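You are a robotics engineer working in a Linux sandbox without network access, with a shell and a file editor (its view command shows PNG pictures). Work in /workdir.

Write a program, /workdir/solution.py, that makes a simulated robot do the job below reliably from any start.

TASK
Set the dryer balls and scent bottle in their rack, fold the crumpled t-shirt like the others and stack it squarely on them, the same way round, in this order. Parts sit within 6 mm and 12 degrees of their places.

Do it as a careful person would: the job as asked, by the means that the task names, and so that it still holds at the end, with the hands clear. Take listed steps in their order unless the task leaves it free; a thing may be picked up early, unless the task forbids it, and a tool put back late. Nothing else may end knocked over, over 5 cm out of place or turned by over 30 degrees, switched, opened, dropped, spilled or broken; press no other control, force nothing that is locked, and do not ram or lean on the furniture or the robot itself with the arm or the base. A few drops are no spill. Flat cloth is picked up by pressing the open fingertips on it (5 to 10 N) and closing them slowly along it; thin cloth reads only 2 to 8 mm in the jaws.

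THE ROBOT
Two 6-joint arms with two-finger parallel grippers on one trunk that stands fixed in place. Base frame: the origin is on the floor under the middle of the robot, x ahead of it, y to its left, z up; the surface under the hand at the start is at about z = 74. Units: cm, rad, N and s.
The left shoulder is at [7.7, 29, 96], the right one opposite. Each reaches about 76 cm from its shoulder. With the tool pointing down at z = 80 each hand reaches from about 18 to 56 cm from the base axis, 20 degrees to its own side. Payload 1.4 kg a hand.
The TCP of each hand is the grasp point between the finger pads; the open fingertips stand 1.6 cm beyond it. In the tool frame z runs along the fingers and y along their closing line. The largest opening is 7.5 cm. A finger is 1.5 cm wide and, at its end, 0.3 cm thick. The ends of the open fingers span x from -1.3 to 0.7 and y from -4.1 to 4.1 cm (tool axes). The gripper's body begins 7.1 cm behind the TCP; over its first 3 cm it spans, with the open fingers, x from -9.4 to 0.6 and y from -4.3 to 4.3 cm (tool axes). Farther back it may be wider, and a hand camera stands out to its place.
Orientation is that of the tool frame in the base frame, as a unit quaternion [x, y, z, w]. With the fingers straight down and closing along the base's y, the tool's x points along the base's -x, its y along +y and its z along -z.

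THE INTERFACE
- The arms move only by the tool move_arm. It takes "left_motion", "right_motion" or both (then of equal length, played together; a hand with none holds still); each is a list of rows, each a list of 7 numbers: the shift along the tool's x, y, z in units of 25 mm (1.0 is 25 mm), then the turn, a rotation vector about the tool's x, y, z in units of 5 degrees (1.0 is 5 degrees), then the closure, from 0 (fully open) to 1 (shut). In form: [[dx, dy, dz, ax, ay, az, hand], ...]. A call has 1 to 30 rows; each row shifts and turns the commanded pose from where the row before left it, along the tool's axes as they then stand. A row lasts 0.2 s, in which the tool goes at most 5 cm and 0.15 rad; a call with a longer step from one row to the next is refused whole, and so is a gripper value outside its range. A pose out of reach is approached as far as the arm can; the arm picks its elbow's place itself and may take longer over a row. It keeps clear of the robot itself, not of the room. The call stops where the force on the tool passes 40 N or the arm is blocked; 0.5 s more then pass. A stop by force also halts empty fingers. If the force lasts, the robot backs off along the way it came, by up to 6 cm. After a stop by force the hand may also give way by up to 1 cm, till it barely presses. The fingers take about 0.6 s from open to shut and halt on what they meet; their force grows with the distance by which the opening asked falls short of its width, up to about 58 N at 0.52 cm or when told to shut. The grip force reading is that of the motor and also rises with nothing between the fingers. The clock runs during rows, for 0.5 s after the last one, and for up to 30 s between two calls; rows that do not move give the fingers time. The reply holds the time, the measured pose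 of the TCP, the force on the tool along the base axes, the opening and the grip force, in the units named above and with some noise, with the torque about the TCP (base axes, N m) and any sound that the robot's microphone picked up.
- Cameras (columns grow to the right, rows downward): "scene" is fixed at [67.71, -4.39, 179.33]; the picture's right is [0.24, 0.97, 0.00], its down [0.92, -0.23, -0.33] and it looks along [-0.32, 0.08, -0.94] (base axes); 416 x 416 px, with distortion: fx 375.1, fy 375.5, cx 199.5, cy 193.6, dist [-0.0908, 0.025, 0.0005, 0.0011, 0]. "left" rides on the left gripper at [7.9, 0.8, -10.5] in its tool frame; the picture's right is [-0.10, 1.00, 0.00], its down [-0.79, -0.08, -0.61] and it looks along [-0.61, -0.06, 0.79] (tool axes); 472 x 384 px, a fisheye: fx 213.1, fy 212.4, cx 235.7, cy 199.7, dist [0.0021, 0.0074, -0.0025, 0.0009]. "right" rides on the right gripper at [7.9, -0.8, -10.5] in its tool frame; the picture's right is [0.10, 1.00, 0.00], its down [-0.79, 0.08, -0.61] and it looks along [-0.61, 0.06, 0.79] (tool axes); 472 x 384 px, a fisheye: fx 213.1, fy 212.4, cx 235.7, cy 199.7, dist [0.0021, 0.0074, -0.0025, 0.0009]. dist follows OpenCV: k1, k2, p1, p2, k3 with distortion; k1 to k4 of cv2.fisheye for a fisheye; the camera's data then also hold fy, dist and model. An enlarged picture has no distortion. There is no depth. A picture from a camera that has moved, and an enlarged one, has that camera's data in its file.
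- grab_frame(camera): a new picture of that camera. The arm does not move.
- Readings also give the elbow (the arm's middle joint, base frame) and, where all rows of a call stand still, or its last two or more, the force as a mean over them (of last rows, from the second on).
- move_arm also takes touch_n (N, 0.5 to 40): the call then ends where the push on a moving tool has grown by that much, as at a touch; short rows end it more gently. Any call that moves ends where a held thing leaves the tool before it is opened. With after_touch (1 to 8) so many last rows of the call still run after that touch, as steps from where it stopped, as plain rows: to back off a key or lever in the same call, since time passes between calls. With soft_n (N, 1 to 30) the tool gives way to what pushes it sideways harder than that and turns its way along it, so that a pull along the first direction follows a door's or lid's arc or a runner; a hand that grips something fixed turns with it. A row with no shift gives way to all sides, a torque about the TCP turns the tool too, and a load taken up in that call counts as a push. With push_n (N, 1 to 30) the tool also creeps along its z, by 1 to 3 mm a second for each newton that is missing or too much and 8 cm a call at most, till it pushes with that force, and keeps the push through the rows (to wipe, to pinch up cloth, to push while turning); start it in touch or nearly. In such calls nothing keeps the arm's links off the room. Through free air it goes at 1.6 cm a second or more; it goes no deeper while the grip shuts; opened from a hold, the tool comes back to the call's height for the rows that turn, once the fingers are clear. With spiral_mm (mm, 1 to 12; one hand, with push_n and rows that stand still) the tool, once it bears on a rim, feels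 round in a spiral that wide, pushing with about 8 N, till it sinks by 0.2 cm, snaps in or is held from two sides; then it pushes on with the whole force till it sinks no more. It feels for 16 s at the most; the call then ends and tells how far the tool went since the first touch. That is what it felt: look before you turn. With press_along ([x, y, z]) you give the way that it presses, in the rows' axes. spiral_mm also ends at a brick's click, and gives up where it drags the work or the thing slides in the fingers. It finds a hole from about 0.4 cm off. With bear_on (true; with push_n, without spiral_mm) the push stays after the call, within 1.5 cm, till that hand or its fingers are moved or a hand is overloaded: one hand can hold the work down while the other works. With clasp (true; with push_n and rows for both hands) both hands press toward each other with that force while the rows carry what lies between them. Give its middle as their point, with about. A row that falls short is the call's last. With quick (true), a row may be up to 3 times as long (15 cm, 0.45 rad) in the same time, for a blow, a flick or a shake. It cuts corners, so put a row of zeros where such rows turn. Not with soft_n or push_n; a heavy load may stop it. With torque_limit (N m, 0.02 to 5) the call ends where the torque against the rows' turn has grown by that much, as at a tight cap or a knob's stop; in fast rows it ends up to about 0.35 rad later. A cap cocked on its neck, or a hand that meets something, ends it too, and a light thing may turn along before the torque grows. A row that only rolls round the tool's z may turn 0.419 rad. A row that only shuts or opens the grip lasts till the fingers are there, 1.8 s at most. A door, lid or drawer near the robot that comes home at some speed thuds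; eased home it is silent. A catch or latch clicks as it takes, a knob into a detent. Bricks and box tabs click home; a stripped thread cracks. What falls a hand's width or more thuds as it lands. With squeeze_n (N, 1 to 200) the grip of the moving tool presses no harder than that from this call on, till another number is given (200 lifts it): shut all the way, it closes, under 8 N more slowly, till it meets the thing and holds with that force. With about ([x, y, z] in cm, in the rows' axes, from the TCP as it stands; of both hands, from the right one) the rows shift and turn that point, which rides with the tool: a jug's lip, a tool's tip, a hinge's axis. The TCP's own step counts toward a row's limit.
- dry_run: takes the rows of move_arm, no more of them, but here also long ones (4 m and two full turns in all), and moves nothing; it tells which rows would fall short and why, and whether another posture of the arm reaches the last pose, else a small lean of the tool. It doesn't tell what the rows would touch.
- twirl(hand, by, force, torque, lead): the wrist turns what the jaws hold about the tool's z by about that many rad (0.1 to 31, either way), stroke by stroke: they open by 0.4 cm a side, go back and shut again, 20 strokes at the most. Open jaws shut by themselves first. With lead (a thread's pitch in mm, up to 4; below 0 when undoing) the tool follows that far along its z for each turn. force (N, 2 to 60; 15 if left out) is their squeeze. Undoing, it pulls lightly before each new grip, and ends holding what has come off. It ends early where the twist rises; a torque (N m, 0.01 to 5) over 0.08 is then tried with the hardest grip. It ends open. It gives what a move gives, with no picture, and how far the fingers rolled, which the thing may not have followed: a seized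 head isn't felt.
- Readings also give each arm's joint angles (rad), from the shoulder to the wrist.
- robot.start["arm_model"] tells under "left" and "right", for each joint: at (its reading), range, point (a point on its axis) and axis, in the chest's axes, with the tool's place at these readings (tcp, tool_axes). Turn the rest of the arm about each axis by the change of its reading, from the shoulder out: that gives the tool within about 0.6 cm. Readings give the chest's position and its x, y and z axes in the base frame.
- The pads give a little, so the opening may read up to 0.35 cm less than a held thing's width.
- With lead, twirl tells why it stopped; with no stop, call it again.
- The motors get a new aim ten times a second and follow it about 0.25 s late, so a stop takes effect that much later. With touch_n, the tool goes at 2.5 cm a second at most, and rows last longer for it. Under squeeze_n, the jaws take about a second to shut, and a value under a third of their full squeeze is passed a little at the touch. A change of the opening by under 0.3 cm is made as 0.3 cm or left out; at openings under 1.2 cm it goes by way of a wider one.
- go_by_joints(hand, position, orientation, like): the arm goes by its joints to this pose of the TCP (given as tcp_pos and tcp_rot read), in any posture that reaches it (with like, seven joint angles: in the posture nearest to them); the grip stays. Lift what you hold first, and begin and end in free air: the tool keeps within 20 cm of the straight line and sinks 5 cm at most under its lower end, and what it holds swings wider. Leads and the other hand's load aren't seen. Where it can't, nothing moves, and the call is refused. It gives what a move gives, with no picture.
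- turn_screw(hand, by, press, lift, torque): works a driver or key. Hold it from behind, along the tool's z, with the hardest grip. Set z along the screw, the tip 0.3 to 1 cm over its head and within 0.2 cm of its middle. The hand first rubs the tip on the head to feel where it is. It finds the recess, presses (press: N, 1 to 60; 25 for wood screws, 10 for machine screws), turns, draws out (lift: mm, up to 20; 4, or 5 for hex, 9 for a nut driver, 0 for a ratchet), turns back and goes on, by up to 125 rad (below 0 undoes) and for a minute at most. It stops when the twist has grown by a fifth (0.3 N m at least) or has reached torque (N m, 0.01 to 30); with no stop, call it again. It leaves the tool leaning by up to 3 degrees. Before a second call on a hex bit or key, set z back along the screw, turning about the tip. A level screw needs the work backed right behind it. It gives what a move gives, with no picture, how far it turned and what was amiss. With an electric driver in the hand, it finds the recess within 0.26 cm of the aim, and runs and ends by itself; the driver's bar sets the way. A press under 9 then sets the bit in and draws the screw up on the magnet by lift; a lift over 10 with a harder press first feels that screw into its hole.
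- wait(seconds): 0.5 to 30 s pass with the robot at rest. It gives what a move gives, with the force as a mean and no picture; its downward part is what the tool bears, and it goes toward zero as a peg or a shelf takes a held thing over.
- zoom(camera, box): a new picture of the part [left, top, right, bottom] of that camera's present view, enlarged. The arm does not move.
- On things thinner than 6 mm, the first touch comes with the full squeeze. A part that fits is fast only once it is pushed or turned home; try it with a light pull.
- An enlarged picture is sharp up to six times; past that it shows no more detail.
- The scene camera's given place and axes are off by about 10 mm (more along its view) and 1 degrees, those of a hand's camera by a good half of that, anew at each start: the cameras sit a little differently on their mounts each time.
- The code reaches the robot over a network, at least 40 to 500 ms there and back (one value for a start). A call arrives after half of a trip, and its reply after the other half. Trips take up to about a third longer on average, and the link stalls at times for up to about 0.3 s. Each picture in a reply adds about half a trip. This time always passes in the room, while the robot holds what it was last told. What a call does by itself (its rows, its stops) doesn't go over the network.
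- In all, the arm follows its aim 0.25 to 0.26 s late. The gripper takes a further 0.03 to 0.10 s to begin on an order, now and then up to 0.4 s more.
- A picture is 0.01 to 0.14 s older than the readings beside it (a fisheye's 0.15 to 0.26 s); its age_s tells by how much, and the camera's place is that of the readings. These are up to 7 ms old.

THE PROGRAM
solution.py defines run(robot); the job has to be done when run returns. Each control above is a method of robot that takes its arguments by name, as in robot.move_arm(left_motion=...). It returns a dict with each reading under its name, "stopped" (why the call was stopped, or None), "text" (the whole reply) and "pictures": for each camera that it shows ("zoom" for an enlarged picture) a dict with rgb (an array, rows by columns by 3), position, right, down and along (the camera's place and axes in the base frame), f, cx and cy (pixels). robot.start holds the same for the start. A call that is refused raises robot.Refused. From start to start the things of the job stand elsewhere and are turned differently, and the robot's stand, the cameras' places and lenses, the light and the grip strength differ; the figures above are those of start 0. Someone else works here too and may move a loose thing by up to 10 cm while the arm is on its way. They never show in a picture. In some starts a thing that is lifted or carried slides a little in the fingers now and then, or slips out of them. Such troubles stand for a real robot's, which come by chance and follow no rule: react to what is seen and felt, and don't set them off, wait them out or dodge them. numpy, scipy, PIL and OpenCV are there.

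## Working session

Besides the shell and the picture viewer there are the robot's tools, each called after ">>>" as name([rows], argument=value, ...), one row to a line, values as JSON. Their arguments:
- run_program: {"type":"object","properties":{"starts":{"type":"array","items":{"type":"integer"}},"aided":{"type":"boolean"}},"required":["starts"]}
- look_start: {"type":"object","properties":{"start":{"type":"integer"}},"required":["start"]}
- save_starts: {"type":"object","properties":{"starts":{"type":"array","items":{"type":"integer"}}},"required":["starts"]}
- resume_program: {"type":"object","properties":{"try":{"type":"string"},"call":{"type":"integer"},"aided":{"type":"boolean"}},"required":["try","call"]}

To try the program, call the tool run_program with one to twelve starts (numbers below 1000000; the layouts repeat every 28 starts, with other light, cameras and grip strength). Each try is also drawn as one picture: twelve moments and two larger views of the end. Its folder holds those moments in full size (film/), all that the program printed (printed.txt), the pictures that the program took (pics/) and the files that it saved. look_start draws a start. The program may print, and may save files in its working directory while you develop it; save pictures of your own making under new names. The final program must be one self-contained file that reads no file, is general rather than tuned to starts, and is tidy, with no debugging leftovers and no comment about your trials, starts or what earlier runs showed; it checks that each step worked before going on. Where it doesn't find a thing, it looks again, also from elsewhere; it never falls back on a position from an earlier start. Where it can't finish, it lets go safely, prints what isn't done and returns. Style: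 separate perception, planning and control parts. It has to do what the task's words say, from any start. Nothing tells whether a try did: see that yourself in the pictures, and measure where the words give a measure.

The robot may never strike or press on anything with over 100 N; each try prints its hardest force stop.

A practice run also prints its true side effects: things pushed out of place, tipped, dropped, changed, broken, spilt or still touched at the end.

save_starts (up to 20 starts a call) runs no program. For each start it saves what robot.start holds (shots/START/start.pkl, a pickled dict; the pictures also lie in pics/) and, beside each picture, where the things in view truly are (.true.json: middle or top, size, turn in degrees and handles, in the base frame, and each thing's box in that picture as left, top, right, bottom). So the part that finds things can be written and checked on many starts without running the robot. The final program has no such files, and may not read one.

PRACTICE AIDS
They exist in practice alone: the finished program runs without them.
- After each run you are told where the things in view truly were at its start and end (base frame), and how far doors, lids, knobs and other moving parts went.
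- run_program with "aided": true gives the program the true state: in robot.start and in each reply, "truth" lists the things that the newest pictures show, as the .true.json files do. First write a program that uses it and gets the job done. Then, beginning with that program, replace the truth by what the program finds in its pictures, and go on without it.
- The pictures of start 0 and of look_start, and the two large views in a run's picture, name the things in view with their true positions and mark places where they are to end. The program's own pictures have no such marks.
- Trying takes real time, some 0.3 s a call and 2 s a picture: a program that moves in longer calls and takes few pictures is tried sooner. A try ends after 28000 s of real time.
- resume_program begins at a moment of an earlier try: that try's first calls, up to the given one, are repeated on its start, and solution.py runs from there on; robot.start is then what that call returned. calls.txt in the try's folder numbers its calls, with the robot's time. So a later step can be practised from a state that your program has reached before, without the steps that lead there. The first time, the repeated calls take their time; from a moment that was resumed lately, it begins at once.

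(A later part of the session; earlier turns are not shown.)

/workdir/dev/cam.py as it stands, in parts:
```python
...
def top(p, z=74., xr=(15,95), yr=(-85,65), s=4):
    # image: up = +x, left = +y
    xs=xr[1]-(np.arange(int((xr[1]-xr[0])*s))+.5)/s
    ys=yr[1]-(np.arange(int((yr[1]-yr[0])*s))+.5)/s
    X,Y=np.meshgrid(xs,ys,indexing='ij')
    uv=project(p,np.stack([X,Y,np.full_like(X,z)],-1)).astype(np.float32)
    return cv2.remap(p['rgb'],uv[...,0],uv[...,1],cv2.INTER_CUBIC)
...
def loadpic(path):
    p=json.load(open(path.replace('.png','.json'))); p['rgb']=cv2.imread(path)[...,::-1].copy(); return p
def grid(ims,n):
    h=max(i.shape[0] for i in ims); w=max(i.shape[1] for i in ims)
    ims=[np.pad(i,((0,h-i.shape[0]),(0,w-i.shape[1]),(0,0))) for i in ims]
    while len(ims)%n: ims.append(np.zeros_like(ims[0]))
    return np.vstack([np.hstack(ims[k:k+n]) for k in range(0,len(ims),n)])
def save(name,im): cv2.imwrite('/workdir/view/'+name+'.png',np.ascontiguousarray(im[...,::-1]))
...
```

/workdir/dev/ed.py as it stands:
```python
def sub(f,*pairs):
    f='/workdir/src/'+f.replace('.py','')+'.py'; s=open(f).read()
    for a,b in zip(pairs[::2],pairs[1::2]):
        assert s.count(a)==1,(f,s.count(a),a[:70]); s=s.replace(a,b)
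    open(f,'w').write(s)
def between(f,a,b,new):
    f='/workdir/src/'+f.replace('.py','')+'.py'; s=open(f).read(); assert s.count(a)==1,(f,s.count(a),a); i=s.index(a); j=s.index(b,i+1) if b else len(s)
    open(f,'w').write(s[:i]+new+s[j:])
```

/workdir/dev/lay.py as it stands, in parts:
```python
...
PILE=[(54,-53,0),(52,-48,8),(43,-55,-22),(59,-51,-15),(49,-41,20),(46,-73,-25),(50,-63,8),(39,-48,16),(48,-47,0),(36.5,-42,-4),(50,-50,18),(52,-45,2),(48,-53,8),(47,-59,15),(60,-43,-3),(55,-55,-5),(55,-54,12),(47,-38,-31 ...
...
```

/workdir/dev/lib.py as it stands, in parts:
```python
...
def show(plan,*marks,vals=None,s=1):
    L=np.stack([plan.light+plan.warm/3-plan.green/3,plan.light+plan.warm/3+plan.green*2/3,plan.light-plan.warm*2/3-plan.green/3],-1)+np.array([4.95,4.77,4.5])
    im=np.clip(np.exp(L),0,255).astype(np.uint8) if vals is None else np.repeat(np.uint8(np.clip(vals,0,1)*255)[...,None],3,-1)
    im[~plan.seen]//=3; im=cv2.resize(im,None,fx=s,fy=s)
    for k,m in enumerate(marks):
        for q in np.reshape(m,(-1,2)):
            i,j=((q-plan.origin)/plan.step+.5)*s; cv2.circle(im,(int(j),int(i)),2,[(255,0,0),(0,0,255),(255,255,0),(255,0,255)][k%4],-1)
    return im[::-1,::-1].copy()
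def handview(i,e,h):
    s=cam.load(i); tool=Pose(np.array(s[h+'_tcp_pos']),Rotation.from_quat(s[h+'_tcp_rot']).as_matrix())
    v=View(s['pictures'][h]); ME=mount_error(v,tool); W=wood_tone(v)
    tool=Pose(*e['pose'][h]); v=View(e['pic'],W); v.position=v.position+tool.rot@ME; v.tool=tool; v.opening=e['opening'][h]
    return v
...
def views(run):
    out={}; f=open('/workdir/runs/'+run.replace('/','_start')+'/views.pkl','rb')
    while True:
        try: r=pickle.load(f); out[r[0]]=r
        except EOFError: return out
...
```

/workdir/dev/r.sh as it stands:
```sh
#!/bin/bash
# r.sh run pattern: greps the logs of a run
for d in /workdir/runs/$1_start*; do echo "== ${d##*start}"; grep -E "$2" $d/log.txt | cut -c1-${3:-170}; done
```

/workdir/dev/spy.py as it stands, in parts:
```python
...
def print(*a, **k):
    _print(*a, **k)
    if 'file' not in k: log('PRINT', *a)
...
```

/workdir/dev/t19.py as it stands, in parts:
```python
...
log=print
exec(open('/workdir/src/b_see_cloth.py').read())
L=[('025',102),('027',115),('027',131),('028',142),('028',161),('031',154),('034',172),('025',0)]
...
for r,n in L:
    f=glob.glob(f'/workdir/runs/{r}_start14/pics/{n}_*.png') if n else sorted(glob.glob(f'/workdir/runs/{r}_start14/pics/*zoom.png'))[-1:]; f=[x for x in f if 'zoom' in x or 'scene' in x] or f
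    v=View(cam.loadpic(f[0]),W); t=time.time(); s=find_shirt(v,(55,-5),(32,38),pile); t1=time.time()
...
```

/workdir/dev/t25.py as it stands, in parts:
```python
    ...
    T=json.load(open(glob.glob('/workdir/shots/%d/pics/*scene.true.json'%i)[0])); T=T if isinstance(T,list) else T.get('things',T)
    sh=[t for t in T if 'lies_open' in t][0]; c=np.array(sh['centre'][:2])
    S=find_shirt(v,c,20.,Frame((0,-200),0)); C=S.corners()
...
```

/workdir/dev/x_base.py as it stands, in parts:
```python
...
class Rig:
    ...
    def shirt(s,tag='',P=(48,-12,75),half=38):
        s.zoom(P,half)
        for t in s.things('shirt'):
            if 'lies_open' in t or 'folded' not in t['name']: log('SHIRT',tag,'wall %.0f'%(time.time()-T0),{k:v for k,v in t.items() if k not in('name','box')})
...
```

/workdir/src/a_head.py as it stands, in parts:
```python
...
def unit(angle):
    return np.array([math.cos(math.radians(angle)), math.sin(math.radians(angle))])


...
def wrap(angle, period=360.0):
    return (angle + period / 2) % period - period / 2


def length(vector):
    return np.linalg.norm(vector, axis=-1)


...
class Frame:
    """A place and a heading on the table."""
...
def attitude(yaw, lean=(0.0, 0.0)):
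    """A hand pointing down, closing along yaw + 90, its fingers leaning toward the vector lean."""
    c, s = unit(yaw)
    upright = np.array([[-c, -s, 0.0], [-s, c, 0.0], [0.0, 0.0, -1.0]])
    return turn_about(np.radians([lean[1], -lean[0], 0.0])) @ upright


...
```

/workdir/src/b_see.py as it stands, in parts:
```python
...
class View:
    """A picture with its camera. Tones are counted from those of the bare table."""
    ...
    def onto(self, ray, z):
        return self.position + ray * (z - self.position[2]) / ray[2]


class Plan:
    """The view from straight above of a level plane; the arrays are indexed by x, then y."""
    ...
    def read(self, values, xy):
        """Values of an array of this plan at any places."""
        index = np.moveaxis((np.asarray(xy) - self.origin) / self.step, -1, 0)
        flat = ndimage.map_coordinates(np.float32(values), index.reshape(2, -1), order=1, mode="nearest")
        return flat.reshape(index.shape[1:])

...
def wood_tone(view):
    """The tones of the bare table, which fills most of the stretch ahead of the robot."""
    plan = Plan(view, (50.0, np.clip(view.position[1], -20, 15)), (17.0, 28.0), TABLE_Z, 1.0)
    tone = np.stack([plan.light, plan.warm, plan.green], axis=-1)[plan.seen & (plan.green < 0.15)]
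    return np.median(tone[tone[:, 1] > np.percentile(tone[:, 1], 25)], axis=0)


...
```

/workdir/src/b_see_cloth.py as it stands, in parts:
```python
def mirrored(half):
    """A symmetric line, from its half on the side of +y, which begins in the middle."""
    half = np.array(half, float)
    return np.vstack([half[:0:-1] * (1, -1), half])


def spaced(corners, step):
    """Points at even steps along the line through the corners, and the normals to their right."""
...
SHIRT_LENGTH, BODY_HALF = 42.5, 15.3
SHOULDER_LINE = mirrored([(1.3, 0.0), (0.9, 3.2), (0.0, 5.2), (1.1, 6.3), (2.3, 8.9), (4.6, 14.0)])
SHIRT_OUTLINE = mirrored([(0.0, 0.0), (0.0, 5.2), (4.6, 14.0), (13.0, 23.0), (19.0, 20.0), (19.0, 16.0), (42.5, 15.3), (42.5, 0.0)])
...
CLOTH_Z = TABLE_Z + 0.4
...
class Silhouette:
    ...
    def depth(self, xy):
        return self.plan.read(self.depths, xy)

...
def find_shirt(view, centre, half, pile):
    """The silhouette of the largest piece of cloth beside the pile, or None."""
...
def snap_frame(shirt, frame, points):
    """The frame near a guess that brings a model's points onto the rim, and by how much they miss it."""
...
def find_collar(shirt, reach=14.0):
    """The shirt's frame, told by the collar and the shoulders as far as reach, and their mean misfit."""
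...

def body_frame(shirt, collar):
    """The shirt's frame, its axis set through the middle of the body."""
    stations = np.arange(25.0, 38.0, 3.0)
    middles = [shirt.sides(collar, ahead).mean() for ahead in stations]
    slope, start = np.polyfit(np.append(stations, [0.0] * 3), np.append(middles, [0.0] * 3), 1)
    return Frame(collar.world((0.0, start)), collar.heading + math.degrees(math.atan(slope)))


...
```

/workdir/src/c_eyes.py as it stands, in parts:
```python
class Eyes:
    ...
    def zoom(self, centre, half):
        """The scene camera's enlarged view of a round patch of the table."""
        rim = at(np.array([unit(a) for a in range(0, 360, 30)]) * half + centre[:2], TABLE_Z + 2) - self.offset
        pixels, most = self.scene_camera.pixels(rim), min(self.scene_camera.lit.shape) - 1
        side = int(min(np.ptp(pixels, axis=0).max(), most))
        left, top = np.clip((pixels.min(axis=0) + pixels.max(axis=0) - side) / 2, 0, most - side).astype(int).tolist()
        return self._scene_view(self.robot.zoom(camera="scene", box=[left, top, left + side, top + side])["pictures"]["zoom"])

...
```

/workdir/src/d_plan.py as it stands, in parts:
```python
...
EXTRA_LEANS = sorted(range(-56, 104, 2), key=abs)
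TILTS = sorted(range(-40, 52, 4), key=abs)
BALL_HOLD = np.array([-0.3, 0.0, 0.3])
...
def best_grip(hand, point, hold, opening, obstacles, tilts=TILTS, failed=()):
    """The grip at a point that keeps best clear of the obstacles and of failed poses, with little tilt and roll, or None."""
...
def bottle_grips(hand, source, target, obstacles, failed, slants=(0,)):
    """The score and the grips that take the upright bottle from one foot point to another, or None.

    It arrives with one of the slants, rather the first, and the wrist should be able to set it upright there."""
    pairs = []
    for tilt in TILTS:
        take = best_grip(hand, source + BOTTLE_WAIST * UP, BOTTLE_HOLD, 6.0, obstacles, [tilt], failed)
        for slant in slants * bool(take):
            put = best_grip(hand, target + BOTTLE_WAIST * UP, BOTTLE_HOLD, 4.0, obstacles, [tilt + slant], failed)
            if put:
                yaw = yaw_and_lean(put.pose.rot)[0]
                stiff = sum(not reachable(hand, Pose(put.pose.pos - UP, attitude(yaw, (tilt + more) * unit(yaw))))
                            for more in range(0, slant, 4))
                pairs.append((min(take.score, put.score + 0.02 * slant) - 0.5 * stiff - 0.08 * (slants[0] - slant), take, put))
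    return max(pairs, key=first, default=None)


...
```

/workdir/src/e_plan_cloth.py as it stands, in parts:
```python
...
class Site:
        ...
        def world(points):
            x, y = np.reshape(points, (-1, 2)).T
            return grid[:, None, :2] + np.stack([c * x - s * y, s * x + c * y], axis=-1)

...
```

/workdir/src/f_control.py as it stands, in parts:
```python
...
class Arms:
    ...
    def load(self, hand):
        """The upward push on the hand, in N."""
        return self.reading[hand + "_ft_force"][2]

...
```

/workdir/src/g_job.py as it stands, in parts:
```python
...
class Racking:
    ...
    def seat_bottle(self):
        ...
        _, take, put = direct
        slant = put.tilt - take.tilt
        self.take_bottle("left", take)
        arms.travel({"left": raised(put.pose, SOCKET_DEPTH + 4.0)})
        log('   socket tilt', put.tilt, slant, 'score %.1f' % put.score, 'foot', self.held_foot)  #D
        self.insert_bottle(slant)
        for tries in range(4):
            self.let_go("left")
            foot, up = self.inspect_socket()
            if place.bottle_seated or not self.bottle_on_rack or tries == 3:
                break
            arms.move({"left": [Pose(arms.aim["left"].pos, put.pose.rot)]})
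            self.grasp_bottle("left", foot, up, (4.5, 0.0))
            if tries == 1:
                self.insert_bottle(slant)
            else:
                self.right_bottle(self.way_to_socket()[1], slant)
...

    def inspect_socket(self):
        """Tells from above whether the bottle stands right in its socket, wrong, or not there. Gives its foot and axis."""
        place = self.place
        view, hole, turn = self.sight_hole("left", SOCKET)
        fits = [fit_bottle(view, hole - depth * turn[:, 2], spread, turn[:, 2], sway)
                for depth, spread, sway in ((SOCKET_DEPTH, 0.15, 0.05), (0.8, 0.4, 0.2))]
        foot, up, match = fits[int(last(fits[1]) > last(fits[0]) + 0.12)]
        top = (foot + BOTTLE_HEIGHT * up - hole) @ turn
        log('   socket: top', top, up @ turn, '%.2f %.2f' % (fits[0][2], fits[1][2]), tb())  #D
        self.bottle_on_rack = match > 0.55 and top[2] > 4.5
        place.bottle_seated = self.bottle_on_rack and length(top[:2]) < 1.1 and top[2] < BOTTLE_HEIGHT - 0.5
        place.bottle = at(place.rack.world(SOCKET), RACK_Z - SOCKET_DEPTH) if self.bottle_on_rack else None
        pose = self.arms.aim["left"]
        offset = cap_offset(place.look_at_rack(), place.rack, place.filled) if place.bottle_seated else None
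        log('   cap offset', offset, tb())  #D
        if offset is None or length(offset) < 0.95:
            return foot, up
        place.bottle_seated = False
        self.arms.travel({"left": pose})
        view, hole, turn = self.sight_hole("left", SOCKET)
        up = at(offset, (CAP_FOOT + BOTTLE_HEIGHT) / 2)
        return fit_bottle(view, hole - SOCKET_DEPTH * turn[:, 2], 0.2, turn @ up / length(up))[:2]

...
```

>>> run_program(starts=[2,10,11,12,21,25], aided=true)

```text
start 2: the program ran to its end; ended at 84 s after 62 calls; force stops 0; side effects: none; picture: runs/051_start2/film.png
truly, at the start (base frame, cm): wooden ball rack middle [49.5, 23.3, 74.9], turned -90.0 degrees; wool dryer ball middle [52.9, -1.8, 76.6], turned -128.0 degrees; wool dryer ball middle [43.6, 10.1, 76.6], turned 119.0 degrees; wool dryer ball middle [62.5, 8.9, 76.6], turned -62.0 degrees; wool dryer ball middle [34.7, 0.2, 76.6], turned 135.0 degrees; wool dryer ball middle [35.8, -9.1, 76.6], turned 171.0 degrees; wool dryer ball middle [45.2, -36.2, 76.6], turned 119.0 degrees; scent bottle middle [37.2, -28.9, 77.2], turned 89.0 degrees; teal t-shirt middle [53.6, -23.2, 76.2], its own corners (two of the hem, then the upper outer ends) [[48.5, -25.6, 74.3], [54.0, -22.7, 74.2], [56.9, -29.4, 74.1], [49.1, -11.8, 74.2]], the middle of its top edge [58.1, -19.7, 74.2], 22% lying open
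truly, at the end (base frame, cm): wooden ball rack middle [49.5, 23.3, 74.9], turned -90.0 degrees; wool dryer ball middle [52.9, -1.8, 76.6], turned -128.0 degrees; wool dryer ball middle [43.6, 10.1, 76.6], turned 119.0 degrees; wool dryer ball middle [62.5, 8.9, 76.6], turned -62.0 degrees; wool dryer ball middle [34.7, 0.2, 76.6], turned 135.0 degrees; wool dryer ball middle [35.8, -9.1, 76.6], turned 171.0 degrees; wool dryer ball middle [45.2, -36.2, 76.6], turned 119.0 degrees; scent bottle middle [59.6, 23.2, 77.7], turned -143.0 degrees; teal t-shirt middle [53.6, -23.2, 76.2], its own corners (two of the hem, then the upper outer ends) [[48.5, -25.6, 74.3], [54.0, -22.7, 74.2], [56.9, -29.4, 74.1], [49.1, -11.8, 74.2]], the middle of its top edge [58.1, -19.7, 74.2], 22% lying open; folded teal t-shirt middle [44.3, -57.7, 77.1], turned -115.0 degrees; folded teal t-shirt middle [44.1, -56.8, 75.0], turned -118.0 degrees; wooden tray middle [45.0, 68.0, 75.1], turned -90.0 degrees

start 10: the program ran to its end; ended at 117 s after 91 calls; force stops 0; side effects: none; picture: runs/051_start10/film.png
truly, at the start (base frame, cm): wooden ball rack middle [58.4, 26.0, 74.9], turned -123.0 degrees; wool dryer ball middle [38.9, 26.8, 76.6], turned 129.0 degrees; wool dryer ball middle [47.7, 6.2, 76.6], turned -158.0 degrees; wool dryer ball middle [58.7, 4.8, 76.6], turned 151.0 degrees; wool dryer ball middle [32.0, 4.4, 76.6], turned -41.0 degrees; wool dryer ball middle [32.6, -3.8, 76.6], turned -2.0 degrees; wool dryer ball middle [32.5, -12.6, 76.6], turned 67.0 degrees; scent bottle middle [35.3, -26.3, 77.2], turned -19.0 degrees; teal t-shirt middle [52.2, -14.0, 76.2], its own corners (two of the hem, then the upper outer ends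) [[47.1, -16.4, 74.3], [52.6, -13.4, 74.2], [55.4, -20.2, 74.1], [47.8, -2.5, 74.1]], the middle of its top edge [56.7, -10.5, 74.2], 22% lying open
truly, at the end (base frame, cm): wooden ball rack middle [55.0, 25.8, 74.9], turned -132.0 degrees; wool dryer ball middle [38.9, 26.8, 76.6], turned 129.0 degrees; wool dryer ball middle [47.7, 6.2, 76.6], turned -158.0 degrees; wool dryer ball middle [58.7, 4.8, 76.6], turned 151.0 degrees; wool dryer ball middle [32.0, 4.4, 76.6], turned -41.0 degrees; wool dryer ball middle [32.6, -3.8, 76.6], turned -2.0 degrees; wool dryer ball middle [32.5, -12.6, 76.6], turned 67.0 degrees; scent bottle middle [62.5, 19.1, 77.7], turned 47.0 degrees; teal t-shirt middle [52.2, -14.0, 76.2], its own corners (two of the hem, then the upper outer ends) [[47.1, -16.4, 74.3], [52.6, -13.4, 74.2], [55.4, -20.2, 74.1], [47.8, -2.5, 74.1]], the middle of its top edge [56.7, -10.5, 74.2], 22% lying open; wooden tray middle [45.0, 73.0, 75.1], turned -90.0 degrees; folded teal t-shirt middle [49.8, -51.6, 77.1], turned -71.0 degrees; folded teal t-shirt middle [49.6, -51.0, 75.0], turned -74.0 degrees

start 11: the program ran to its end; ended at 93 s after 63 calls; force stops 0; side effects: none; picture: runs/051_start11/film.png
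truly, at the start (base frame, cm): wooden ball rack middle [61.0, 17.3, 74.9], turned -113.0 degrees; wool dryer ball middle [32.1, 14.3, 76.6], turned -162.0 degrees; wool dryer ball middle [39.8, 11.0, 76.6], turned -94.0 degrees; wool dryer ball middle [29.9, -7.4, 76.6], turned 8.0 degrees; wool dryer ball middle [41.3, 2.7, 76.6], turned 70.0 degrees; wool dryer ball middle [53.4, -0.5, 76.6], turned -77.0 degrees; wool dryer ball middle [42.6, -26.8, 76.6], turned 177.0 degrees; scent bottle middle [22.0, -0.6, 77.2], turned -113.0 degrees; teal t-shirt middle [50.7, -17.5, 76.2], its own corners (two of the hem, then the upper outer ends) [[45.7, -20.0, 74.3], [51.1, -17.0, 74.2], [54.1, -23.7, 74.1], [46.1, -6.1, 74.2]], the middle of its top edge [55.2, -13.9, 74.2], 22% lying open; folded teal t-shirt middle [52.4, -45.1, 77.1], turned -88.0 degrees; folded teal t-shirt middle [52.2, -44.8, 75.0], turned -91.0 degrees
truly, at the end (base frame, cm): wooden ball rack middle [62.5, 16.8, 74.9], turned -113.0 degrees; wool dryer ball middle [32.1, 14.3, 76.6], turned -162.0 degrees; wool dryer ball middle [39.8, 11.0, 76.6], turned -94.0 degrees; wool dryer ball middle [29.9, -7.4, 76.6], turned 8.0 degrees; wool dryer ball middle [41.3, 2.7, 76.6], turned 70.0 degrees; wool dryer ball middle [53.4, -0.5, 76.6], turned -77.0 degrees; wool dryer ball middle [42.6, -26.8, 76.6], turned 177.0 degrees; scent bottle middle [71.5, 13.1, 77.8], turned -56.0 degrees; teal t-shirt middle [50.7, -17.5, 76.2], its own corners (two of the hem, then the upper outer ends) [[45.7, -20.0, 74.3], [51.1, -17.0, 74.2], [54.1, -23.7, 74.1], [46.1, -6.1, 74.2]], the middle of its top edge [55.2, -13.9, 74.2], 22% lying open; wooden tray middle [40.0, 73.0, 75.1], turned -90.0 degrees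; folded teal t-shirt middle [52.4, -45.1, 77.1], turned -88.0 degrees; folded teal t-shirt middle [52.2, -44.8, 75.0], turned -91.0 degrees

start 12: the program ran to its end; ended at 85 s after 63 calls; force stops 0; side effects: none; picture: runs/051_start12/film.png
truly, at the start (base frame, cm): wooden ball rack middle [55.5, 26.0, 74.9], turned -40.0 degrees; wool dryer ball middle [52.8, 7.5, 76.6], turned 113.0 degrees; wool dryer ball middle [32.0, -6.2, 76.6], turned -39.0 degrees; wool dryer ball middle [66.0, 7.7, 76.6], turned 178.0 degrees; wool dryer ball middle [46.9, -4.9, 76.6], turned -172.0 degrees; wool dryer ball middle [59.2, -3.5, 76.6], turned -139.0 degrees; wool dryer ball middle [42.8, -28.2, 76.6], turned -40.0 degrees; scent bottle middle [35.8, -25.1, 77.2], turned 157.0 degrees; teal t-shirt middle [51.8, -22.0, 76.2], its own corners (two of the hem, then the upper outer ends) [[46.8, -24.7, 74.2], [52.4, -21.6, 74.2], [55.2, -28.4, 74.1], [46.7, -10.7, 74.1]], the middle of its top edge [56.4, -18.5, 74.2], 22% lying open; wooden tray middle [50.0, 68.0, 75.1], turned -90.0 degrees
truly, at the end (base frame, cm): wooden ball rack middle [55.3, 25.9, 74.9], turned -39.0 degrees; wool dryer ball middle [52.8, 7.5, 76.6], turned 113.0 degrees; wool dryer ball middle [32.0, -6.2, 76.6], turned -39.0 degrees; wool dryer ball middle [66.0, 7.7, 76.6], turned 178.0 degrees; wool dryer ball middle [46.9, -4.9, 76.6], turned -172.0 degrees; wool dryer ball middle [59.2, -3.5, 76.6], turned -139.0 degrees; wool dryer ball middle [42.8, -28.2, 76.6], turned -40.0 degrees; scent bottle middle [61.7, 33.7, 77.7], turned -119.0 degrees; teal t-shirt middle [51.8, -22.0, 76.2], its own corners (two of the hem, then the upper outer ends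) [[46.8, -24.7, 74.2], [52.4, -21.6, 74.2], [55.2, -28.4, 74.1], [46.7, -10.7, 74.1]], the middle of its top edge [56.4, -18.5, 74.2], 22% lying open; folded teal t-shirt middle [47.9, -53.8, 77.1], turned -81.0 degrees; folded teal t-shirt middle [47.9, -52.9, 75.0], turned -84.0 degrees; wooden tray middle [50.0, 68.0, 75.1], turned -90.0 degrees

start 21: the program ran to its end; ended at 86 s after 61 calls; force stops 0; side effects: none; picture: runs/051_start21/film.png
truly, at the start (base frame, cm): wooden ball rack middle [49.3, 43.3, 74.9], turned -80.0 degrees; wool dryer ball middle [54.5, 17.4, 76.6], turned -55.0 degrees; wool dryer ball middle [54.2, 27.1, 76.6], turned -122.0 degrees; wool dryer ball middle [38.1, 9.4, 76.6], turned 31.0 degrees; wool dryer ball middle [36.9, 0.9, 76.6], turned -23.0 degrees; wool dryer ball middle [38.7, 20.3, 76.6], turned 178.0 degrees; wool dryer ball middle [38.0, -7.9, 76.6], turned -162.0 degrees; scent bottle middle [42.4, -18.1, 77.2], turned -166.0 degrees; teal t-shirt middle [60.1, -7.1, 76.2], its own corners (two of the hem, then the upper outer ends) [[55.1, -9.6, 74.3], [60.5, -6.6, 74.2], [63.5, -13.2, 74.1], [55.4, 4.2, 74.2]], the middle of its top edge [64.6, -3.5, 74.2], 22% lying open
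truly, at the end (base frame, cm): wooden ball rack middle [49.3, 43.3, 74.9], turned -80.0 degrees; wool dryer ball middle [54.5, 17.4, 76.6], turned -55.0 degrees; wool dryer ball middle [54.2, 27.1, 76.6], turned -122.0 degrees; wool dryer ball middle [38.1, 9.4, 76.6], turned 31.0 degrees; wool dryer ball middle [36.9, 0.9, 76.6], turned -23.0 degrees; wool dryer ball middle [38.7, 20.3, 76.6], turned 178.0 degrees; wool dryer ball middle [38.0, -7.9, 76.6], turned -162.0 degrees; scent bottle middle [59.2, 45.0, 77.7], turned -112.0 degrees; teal t-shirt middle [60.1, -7.1, 76.2], its own corners (two of the hem, then the upper outer ends) [[55.1, -9.6, 74.3], [60.5, -6.6, 74.2], [63.5, -13.2, 74.1], [55.4, 4.2, 74.2]], the middle of its top edge [64.6, -3.5, 74.2], 22% lying open; wooden tray middle [50.0, 83.0, 75.1], turned -90.0 degrees

start 25: the program ran to its end; ended at 93 s after 59 calls; force stops 0; side effects: none; picture: runs/051_start25/film.png
truly, at the start (base frame, cm): wooden ball rack middle [56.5, 33.0, 74.9], turned -18.0 degrees; wool dryer ball middle [41.7, 7.0, 76.6], turned -128.0 degrees; wool dryer ball middle [33.1, 26.9, 76.6], turned 19.0 degrees; wool dryer ball middle [64.4, 13.0, 76.6], turned -66.0 degrees; wool dryer ball middle [53.0, 11.9, 76.6], turned 133.0 degrees; wool dryer ball middle [32.3, 6.1, 76.6], turned 148.0 degrees; wool dryer ball middle [41.6, -28.5, 76.6], turned -164.0 degrees; scent bottle middle [24.5, -19.8, 77.2], turned 104.0 degrees; teal t-shirt middle [50.3, -10.6, 76.2], its own corners (two of the hem, then the upper outer ends) [[44.9, -12.0, 74.3], [50.8, -10.1, 74.2], [52.5, -17.2, 74.1], [47.9, 1.5, 74.2]], the middle of its top edge [55.4, -7.9, 74.2], 22% lying open
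truly, at the end (base frame, cm): wooden ball rack middle [56.3, 32.9, 74.9], turned -17.0 degrees; wool dryer ball middle [41.7, 7.0, 76.6], turned -128.0 degrees; wool dryer ball middle [33.1, 26.9, 76.6], turned 19.0 degrees; wool dryer ball middle [64.4, 13.0, 76.6], turned -66.0 degrees; wool dryer ball middle [53.0, 11.9, 76.6], turned 133.0 degrees; wool dryer ball middle [32.3, 6.1, 76.6], turned 148.0 degrees; wool dryer ball middle [41.6, -28.5, 76.6], turned -164.0 degrees; scent bottle middle [59.3, 42.5, 77.7], turned -159.0 degrees; teal t-shirt middle [50.3, -10.6, 76.2], its own corners (two of the hem, then the upper outer ends) [[44.9, -12.0, 74.3], [50.8, -10.1, 74.2], [52.5, -17.2, 74.1], [47.9, 1.5, 74.2]], the middle of its top edge [55.4, -7.9, 74.2], 22% lying open; folded teal t-shirt middle [45.2, -48.6, 77.1], turned -92.0 degrees; folded teal t-shirt middle [45.0, -48.5, 75.0], turned -95.0 degrees; wooden tray middle [40.0, 78.0, 75.1], turned -90.0 degrees
```

```bash
cd /workdir/dev; ./r.sh 051 'socket tilt|right [TF]|socket: top|cap off|swept|PRINT' 140; grep -E 'way|down|swept' ../runs/051_start10/log.txt | cut -c1-170
```

```text
== 10
 31  40.0    socket tilt 54 14 score 0.5 foot [ 2.6 -0.   2.9]
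 46  55.1    swept 5 [-1.  -0.6 -0.8] [3.7, 0.9, 0.8]
 66  82.4    swept 5 [-0.9 -0.7 -0.8] [6.4, 0.3, -0.2]
 83 106.0    swept 3 [ 0.1 -0.4 -0.7] [5.4, 0.0, 0.6]
 84 106.0    right True slack 1.7
 89 111.5    socket: top [0.1 0.1 5.5] [-0.3  0.   1. ] 0.75 0.91 TRUE middle-socket [-0.1  0.1 -1.3] tilt 0
 91 116.8    cap offset [0.  0.5] TRUE middle-socket [-0.1  0.1 -1.3] tilt 0
== 11
 43  66.0    socket tilt 50 14 score 0.4 foot [ 1.7 -0.   3.4]
 55  80.2    swept 4 [-0.5 -0.  -1.1] [5.0, -1.5, 1.4]
 56  80.2    right False slack 1.7
 61  86.3    socket: top [-0.8  0.6  4.6] [-0.5  0.1  0.9] 0.68 0.81 TRUE middle-socket [-0.4  0.3 -1.2] tilt 7
 63  92.5    cap offset [-0.4  0.1] TRUE middle-socket [-0.4  0.3 -1.2] tilt 7
== 12
 41  59.9    socket tilt 34 14 score 0.9 foot [ 1.2 -0.   3.5]
 55  74.8    swept 5 [-0.4 -0.1 -1.1] [4.9, 1.2, 3.4]
 56  74.8    right True slack 3.3
 61  80.2    socket: top [ 0.1 -0.1  5.4] [-0.1 -0.   1. ] 0.91 0.94 TRUE middle-socket [-0.  -0.1 -1.3] tilt 0
 63  85.2    cap offset [0.3 0.1] TRUE middle-socket [-0.  -0.1 -1.3] tilt 0
== 2
 41  59.6    socket tilt 30 14 score 1.0 foot [ 1.  -0.   3.9]
 54  73.6    swept 5 [-0.4  0.1 -1. ] [4.6, -0.6, 2.8]
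 55  73.6    right True slack 3.4
 60  79.2    socket: top [0.  0.1 5.2] [-0.1  0.   1. ] 0.95 0.98 TRUE middle-socket [-0.1 -0.1 -1.3] tilt 0
 62  84.3    cap offset [0.  0.2] TRUE middle-socket [-0.1 -0.1 -1.3] tilt 0
== 21
 41  61.1    socket tilt 34 14 score 0.9 foot [ 1.2 -0.   3.9]
 53  75.0    swept 5 [-0.2 -0.  -0.8] [2.6, 1.3, 2.0]
 54  75.0    right True slack 2.8
 59  80.9    socket: top [-0.1  0.1  5.4] [-0.1  0.   1. ] 0.93 0.95 TRUE middle-socket [-0.1 -0.1 -1.3] tilt 0
 61  85.8    cap offset [0.  0.4] TRUE middle-socket [-0.1 -0.1 -1.3] tilt 0
== 25
 40  67.6    socket tilt 30 14 score 1.0 foot [0.9 0.  3.6]
 51  81.3    swept 4 [-0.1 -0.1 -1.3] [4.1, 1.5, 2.7]
 52  81.3    right True slack 2.3
 57  87.3    socket: top [0.1 0.  5.4] [-0.1 -0.   1. ] 0.93 0.97 TRUE middle-socket [ 0.  -0.2 -1.3] tilt 0
 59  92.4    cap offset [0.1 0.4] TRUE middle-socket [ 0.  -0.2 -1.3] tilt 0
 33  40.8    way [-0.2 -0.  -4.2] slid [0.  0.  0.2] up [-0.1 -0.   1. ] 0.79 0.87 TRUE middle-socket [-0.7 -0.1  4.1] tilt 11
 35  42.7    way [-1.1 -0.3 -2.4] slid [-0.   0.   0.2] up [-0.2 -0.   1. ] 0.82 0.87 TRUE middle-socket [-0.3  0.3  2.2] tilt 16
 40  48.0    down [ 0.6 -0.  -0.5] [-2.3, 1.4, 1.4]
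 46  55.1    swept 5 [-1.  -0.6 -0.8] [3.7, 0.9, 0.8]
 51  65.5    way [ 2.3  1.2 -0.6] slid [-0.1 -0.   0.2] up [-0.4 -0.1  0.9] 0.68 0.87 TRUE middle-socket [-4.  -1.4  0.2] tilt 16
 53  67.5    way [ 3.9  0.8 -2.4] slid [ 0.  -0.2  0.4] up [-0.2  0.   1. ] 0.73 0.90 TRUE middle-socket [-5.3 -1.   2.3] tilt 13
 55  69.9    way [-0.8  0.8 -3.7] slid [ 0.  -0.  -0.3] up [-0.3  0.1  1. ] 0.76 0.85 TRUE middle-socket [-0.7 -0.8  3.5] tilt 15
 60  75.4    down [ 0.7 -0.  -0.5] [-1.8, -0.2, 2.4]
 66  82.4    swept 5 [-0.9 -0.7 -0.8] [6.4, 0.3, -0.2]
 71  92.5    way [ 2.1  0.7 -0.6] slid [-0.1 -0.2 -0.2] up [-0.4  0.2  0.9] 0.78 0.87 TRUE middle-socket [-3.7 -0.5  0.2] tilt 16
 73  94.6    way [ 3.2 -0.2 -2.2] slid [-0.1 -0.1  0.1] up [-0.3  0.1  1. ] 0.79 0.80 TRUE middle-socket [-5.1 -0.1  2.1] tilt 12
 75  96.9    way [-0.6  0.4 -4. ] slid [ 0.  -0.1 -0.1] up [-0.3  0.1  1. ] 0.77 0.86 TRUE middle-socket [-1.1 -0.5  3.9] tilt 12
 80 102.5    down [ 0.9 -0.2 -0. ] [-2.0, 1.2, 2.1]
 83 106.0    swept 3 [ 0.1 -0.4 -0.7] [5.4, 0.0, 0.6]
 84 106.0    way [-1.   2.6  0.3] slid [ 0.5 -0.2 -0.6] up [-0.2  0.1  1. ] 0.72 0.76 TRUE middle-socket [-0.9  0.1 -0.9] tilt 16
```

```bash
cd /workdir/dev; cat > e3.py <<'E'
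from ed import *
sub('d_plan','        for slant in slants * bool(take):\n            put = best_grip(','        for slant in slants * bool(take):\n            put = tilt + slant <= MOST_TILT and best_grip(',
 'attitude(yaw, (tilt + more) * unit(yaw))))','attitude(yaw, (tilt + more) * unit(yaw))), 0.03)','TILTS = sorted(range(-40, 52, 4), key=abs)','MOST_TILT = 50\nTILTS = sorted(range(-40, MOST_TILT, 4), key=abs)')
sub('g_job','foot, up = self.inspect_socket()','foot, up = self.inspect_socket(0.7 + 0.2 * tries)','def inspect_socket(self):','def inspect_socket(self, leeway):','length(top[:2]) < 1.1','length(top[:2]) < leeway')
E
python e3.py; grep -n "def blend" ../src/*.py; ls ../runs | wc -l; python - <<'E'
import sys; sys.path.insert(0,'.')
exec(open('lib.py').read())
import os
D=[]
for d in sorted(glob.glob('/workdir/runs/0[3-5]*')):
    if not os.path.exists(d+'/views.pkl'): continue
    r=os.path.basename(d).replace('_start','/')
    try: V=views(r)
    except Exception as e: continue
    n=sum(1 for k,(c,dd,w,T) in V.items() if not dd['fisheye'] and any(t.get('lies_open',0)>.45 for t in T))
    if n: D.append((r,n))
print(D)
E
```

```text
../src/d_plan.py:54:def blend(hand, start, end, shares, polar=False, margin=0.03):
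116
[('045/14', 6), ('048/0', 16), ('048/11', 6), ('048/14', 8), ('048/20', 8), ('048/6', 4), ('050/0', 14), ('050/11', 22), ('050/14', 18), ('050/2', 18), ('050/4', 28), ('050/6', 14)]
```

```bash
cd /workdir/dev; ls ../runs/040*/pics | head -8; for d in ../runs/0[2-4]*; do n=$(ls $d/pics 2>/dev/null | grep -c 'zoom.png'); t=$(ls $d/pics 2>/dev/null| grep -c true); echo -n "${d##*/}:$n/$t "; done; sed -n 1,200p ../src/b_see.py | sed -n '/^class View/,/^def /p' | head -120
```

```text
000_left.json
000_left.png
000_right.json
000_right.png
000_scene.json
000_scene.png
020_start14:2/0 021_start0:0/0 021_start11:0/0 021_start14:0/0 021_start8:0/0 022_start14:5/0 023_start14:2/0 024_start14:2/0 025_start14:1/0 026_start14:1/0 027_start14:3/0 028_start14:4/0 029_start14:3/0 030_start14:3/0 031_start14:4/0 032_start14:3/0 033_start14:2/0 034_start14:3/0 035_start1:5/0 035_start11:5/0 035_start14:5/0 035_start15:5/0 035_start18:5/0 035_start20:5/0 035_start27:5/0 035_start5:5/0 036_start0:10/0 036_start11:85/0 037_start1:10/0 037_start10:15/0 037_start11:27/0 037_start14:36/0 037_start20:26/0 037_start4:36/0 037_start5:10/0 037_start6:10/0 038_start1:10/0 038_start10:10/0 038_start11:8/0 038_start14:10/0 038_start20:10/0 038_start6:10/0 039_start11:8/0 039_start14:10/0 039_start20:10/0 039_start6:10/0 040_start14:0/0 041_start11:14/0 041_start14:21/0 041_start20:12/0 041_start4:59/0 042_start11:55/0 042_start14:20/0 042_start20:9/0 042_start4:0/0 043_start10:8/0 043_start11:8/0 043_start14:8/0 043_start21:8/0 043_start25:8/0 043_start4:8/0 044_start0:1/0 044_start11:1/0 044_start14:1/0 044_start18:1/0 044_start21:1/0 044_start27:1/0 044_start5:1/0 044_start6:1/0 045_start0:14/0 045_start14:14/0 046_start0:5/0 047_start0:0/0 048_start0:21/0 048_start11:14/0 048_start14:14/0 048_start20:18/0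 048_start4:17/0 048_start6:14/0 049_start0:10/0 049_start11:12/0 049_start14:10/0 049_start2:10/0 049_start20:15/0 049_start3:14/0 049_start4:13/0 049_start6:11/0 class View:
    """A picture with its camera. Tones are counted from those of the bare table."""

    def __init__(self, picture, wood=(0.0, 0.0, 0.0)):
        self.tone = tones(np.asarray(picture["rgb"])) - np.float32(wood)
        self.lit = np.asarray(picture["rgb"]).max(axis=-1) > 6
        self.position = np.array(picture["position"], float)
        self.axes = np.array([picture["right"], picture["down"], picture["along"]], float)
        self.focal = np.array([picture["f"], picture.get("fy", picture["f"])], float)
        self.centre = np.array([picture["cx"], picture["cy"]], float)
        self.dist, self.fisheye = picture.get("dist"), picture.get("model") == "fisheye"
        self.tool, self.opening, self.screens = None, 0.0, []

    def pixels(self, points):
        x, y, z = np.moveaxis((np.asarray(points, float) - self.position) @ self.axes.T, -1, 0)
        k = self.dist
        if self.fisheye:
            r = np.maximum(np.hypot(x, y), 1e-9)
            t = np.arctan2(r, z)
            scale = t * np.polyval([k[3], k[2], k[1], k[0], 1.0], t * t) / r
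            x, y = x * scale, y * scale
        else:
            x, y = x / np.maximum(z, 1e-3), y / np.maximum(z, 1e-3)
            if k is not None:
                r2 = x * x + y * y
                gain = np.polyval([k[4], k[1], k[0], 1.0], r2)
                x, y = (x * gain + 2 * k[2] * x * y + k[3] * (r2 + 2 * x * x),
                        y * gain + k[2] * (r2 + 2 * y * y) + 2 * k[3] * x * y)
        return np.stack([x, y], axis=-1) * self.focal + self.centre

    def tone_at(self, points):
        """The tones at a 2-D array of points."""
        uv = self.pixels(points).astype(np.float32)
        return cv2.remap(self.tone, uv, None, cv2.INTER_LINEAR, borderMode=cv2.BORDER_REPLICATE)

    def sees(self, points):
        """Whether each point is in plain view."""
        uv = np.round(np.clip(self.pixels(points), -1, self.lit.shape[::-1])).astype(int)
        seen = np.pad(self.lit, (0, 1))[uv[..., 1], uv[..., 0]]
        rays = points - self.position
        reach = length(rays)
        if self.fisheye:
            seen &= rays @ self.axes[2] > 0.48 * reach
        if self.tool is not None:
            seen &= ~self._behind_own_hand(rays)
        for centre, radius in self.screens:
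            along = rays @ (centre - self.position) / reach
            seen &= (length(centre - self.position) ** 2 - along ** 2 > radius ** 2) | (along < 0) | (along > reach)
        return seen

    def _behind_own_hand(self, rays):
        def levelled(tool_rays):
            x, y, z = np.moveaxis(tool_rays @ LEVEL_AXES.T, -1, 0)
            return LEVEL_F * x / np.maximum(z, 1e-3), LEVEL_F * y / np.maximum(z, 1e-3)

        u, v = levelled(rays @ self.tool.rot)
        camera = (self.position - self.tool.pos) @ self.tool.rot
        hidden = np.zeros(u.shape, bool)
        for side in (-1, 1):
            apex = np.array([FINGER_APEX[0], side * (FINGER_APEX[1] - 3.75 + self.opening / 2), FINGER_APEX[2]])
            apex_u, apex_v = levelled(apex - camera)
            out, down = side * (u - apex_u), v - apex_v
            hidden |= (down > 170) | ((down > -8) & (out > -13) & (out < 12 + np.maximum(0.7 * down, 1.3 * down - 35)))
        return hidden

    def miss(self, points, centre):
        """By how much the lines of sight to the points miss a centre."""
        rays = points - self.position
        return length(np.cross(rays, centre - self.position)) / length(rays)

    def onto(self, ray, z):
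        return self.position + ray * (z - self.position[2]) / ray[2]


class Plan:
    """The view from straight above of a level plane; the arrays are indexed by x, then y."""

    def __init__(self, view, centre, half, z, step):
        count = np.ceil(np.broadcast_to(half, 2) / step).astype(int)
        self.step, self.origin = step, np.asarray(centre, float)[:2] - count * step
        self.xy = self.place(np.moveaxis(np.indices(2 * count + 1), 0, -1))
        self.seen = view.sees(at(self.xy, z))
        self.light, self.warm, self.green = np.moveaxis(view.tone_at(at(self.xy, z)), -1, 0)

    def place(self, index):
        return self.origin + np.asarray(index) * self.step

    def read(self, values, xy):
        """Values of an array of this plan at any places."""
        index = np.moveaxis((np.asarray(xy) - self.origin) / self.step, -1, 0)
        flat = ndimage.map_coordinates(np.float32(values), index.reshape(2, -1), order=1, mode="nearest")
        return flat.reshape(index.shape[1:])

    def ring_mean(self, values, inner, outer, known=None):
        """The mean of the known values in a ring round each cell, and the known share of that ring."""
        reach = int(outer / self.step) + 1
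        radius = self.step * np.hypot(*np.mgrid[-reach:reach + 1, -reach:reach + 1])
        kernel = ramp(radius, outer + self.step / 2, outer - self.step / 2)
        if inner > 0:
            kernel *= ramp(radius, inner - self.step / 2, inner + self.step / 2)
        kernel = np.float32(kernel / kernel.sum())
        known = np.float32(self.seen if known is None else known)
        share = cv2.filter2D(known, -1, kernel, borderType=cv2.BORDER_CONSTANT)
        total = cv2.filter2D(np.float32(values) * known, -1, kernel, borderType=cv2.BORDER_CONSTANT)
        return total / np.maximum(share, 1e-3), share

    def peaks(self, values, least, apart):
        """The places of the local maxima, the highest first."""
        found, values = [], values.copy()
        while values.max() > least:
            found.append(self.place(peak_index(values)))
            values[length(self.xy - found[-1]) < apart] = least
        return found

    def teal(self):
        return ramp(self.green, 0.24, 0.48)

    def yellow(self):
        return ramp(self.warm, 0.3, 0.6) * ramp(self.light, -0.8, -0.55) * ramp(self.green, -0.1, 0.0)
```

```bash
cd /workdir/dev; cat > ds.py <<'E'
exec(open('lib.py').read())
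import os
out=[]
for d in sorted(glob.glob('/workdir/runs/0[2-5]*')):
    n=int(os.path.basename(d)[:3])
    if n in (35,36,37,38,39,41,42,43,51): continue
    st=int(d.split('start')[-1]); W=wood_tone(View(cam.load(st)['pictures']['scene'])); prev=None
    for f in sorted(glob.glob(d+'/pics/*zoom.png'),key=lambda f:int(os.path.basename(f).split('_')[0])):
        p=cam.loadpic(f); v=View(p,W); c=v.onto(v.axes[2]+v.axes[0]*(p['rgb'].shape[1]/2-p['cx'])/p['f']+v.axes[1]*(p['rgb'].shape[0]/2-p['cy'])/p['f'],74)[:2]
        import lay; S=find_shirt(v,c,36.,Frame(lay.PILE[st%28],lay.PILE[st%28][2]))
        if S is None or S.area<830 or not S.whole: continue
        if prev is not None and abs(prev.area-S.area)<12 and length(prev.centre-S.centre)<.6: continue
        prev=S; out.append((os.path.basename(d).replace('_start','/')+':'+os.path.basename(f)[:3],f,st,c))
pickle.dump(out,open('ds.pkl','wb')); print(len(out))
E
time python ds.py
cat > e3.py <<'E'
from ed import *
sub('b_see_cloth','def body_frame(','''def find_body(shirt):
    """The frame of a shirt that lies roughly open, told by its whole outline, and the mean misfit. Its ends may be tucked in."""
    fits = []
    for heading, tucked in itertools.product(range(0, 360, 15), (0.0, 4.0)):
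        end = SHIRT_LENGTH - tucked
        line = np.vstack([spaced(SHOULDER_LINE, 1.0)[0], spaced(mirrored([(end, 0.0), (end, BODY_HALF), (21.0, BODY_HALF)]), 1.5)[0]])
        frame, misses = snap_frame(shirt, Frame(shirt.centre - end / 2 * unit(heading), heading), line)
        sleeves = shirt.depth(frame.world([(12.0, -BODY_HALF - 2.0), (12.0, BODY_HALF + 2.0)]))
        fits.append((frame, np.minimum(misses, 3.0).mean() + 0.02 * tucked - 0.1 * np.clip(sleeves, -2.0, 0.0).sum()))
    return min(fits, key=last)


def body_frame(''')
E
python e3.py; cat > t28.py <<'E'
exec(open('lib.py').read())
import lay
ims=[]; t=time.time()
for name,f,st,c in pickle.load(open('ds.pkl','rb')):
    W=wood_tone(View(cam.load(st)['pictures']['scene'])); v=View(cam.loadpic(f),W); S=find_shirt(v,c,36.,Frame(lay.PILE[st%28],lay.PILE[st%28][2]))
    C,mc=find_collar(S); B,mb=find_body(S)
    if mc<.3 and mb<.8 and abs(wrap(B.heading-C.heading))<20: continue
    im=show(Plan(v,S.centre,30.,CLOTH_Z,.33),B.world(spaced(SHIRT_OUTLINE,4.)[0]),C.world(SHOULDER_LINE))
    cv2.putText(im,'%s c%.2f b%.2f'%(name,mc,mb),(2,12),0,.38,(255,255,255)); ims.append(im)
print(len(ims),time.time()-t); cam.save('a',cam.grid(ims[:48],8))
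E
python t28.py
```

```text
49
38 41.38943576812744
real	0m39.068s
user	0m33.361s
sys	0m5.528s
```

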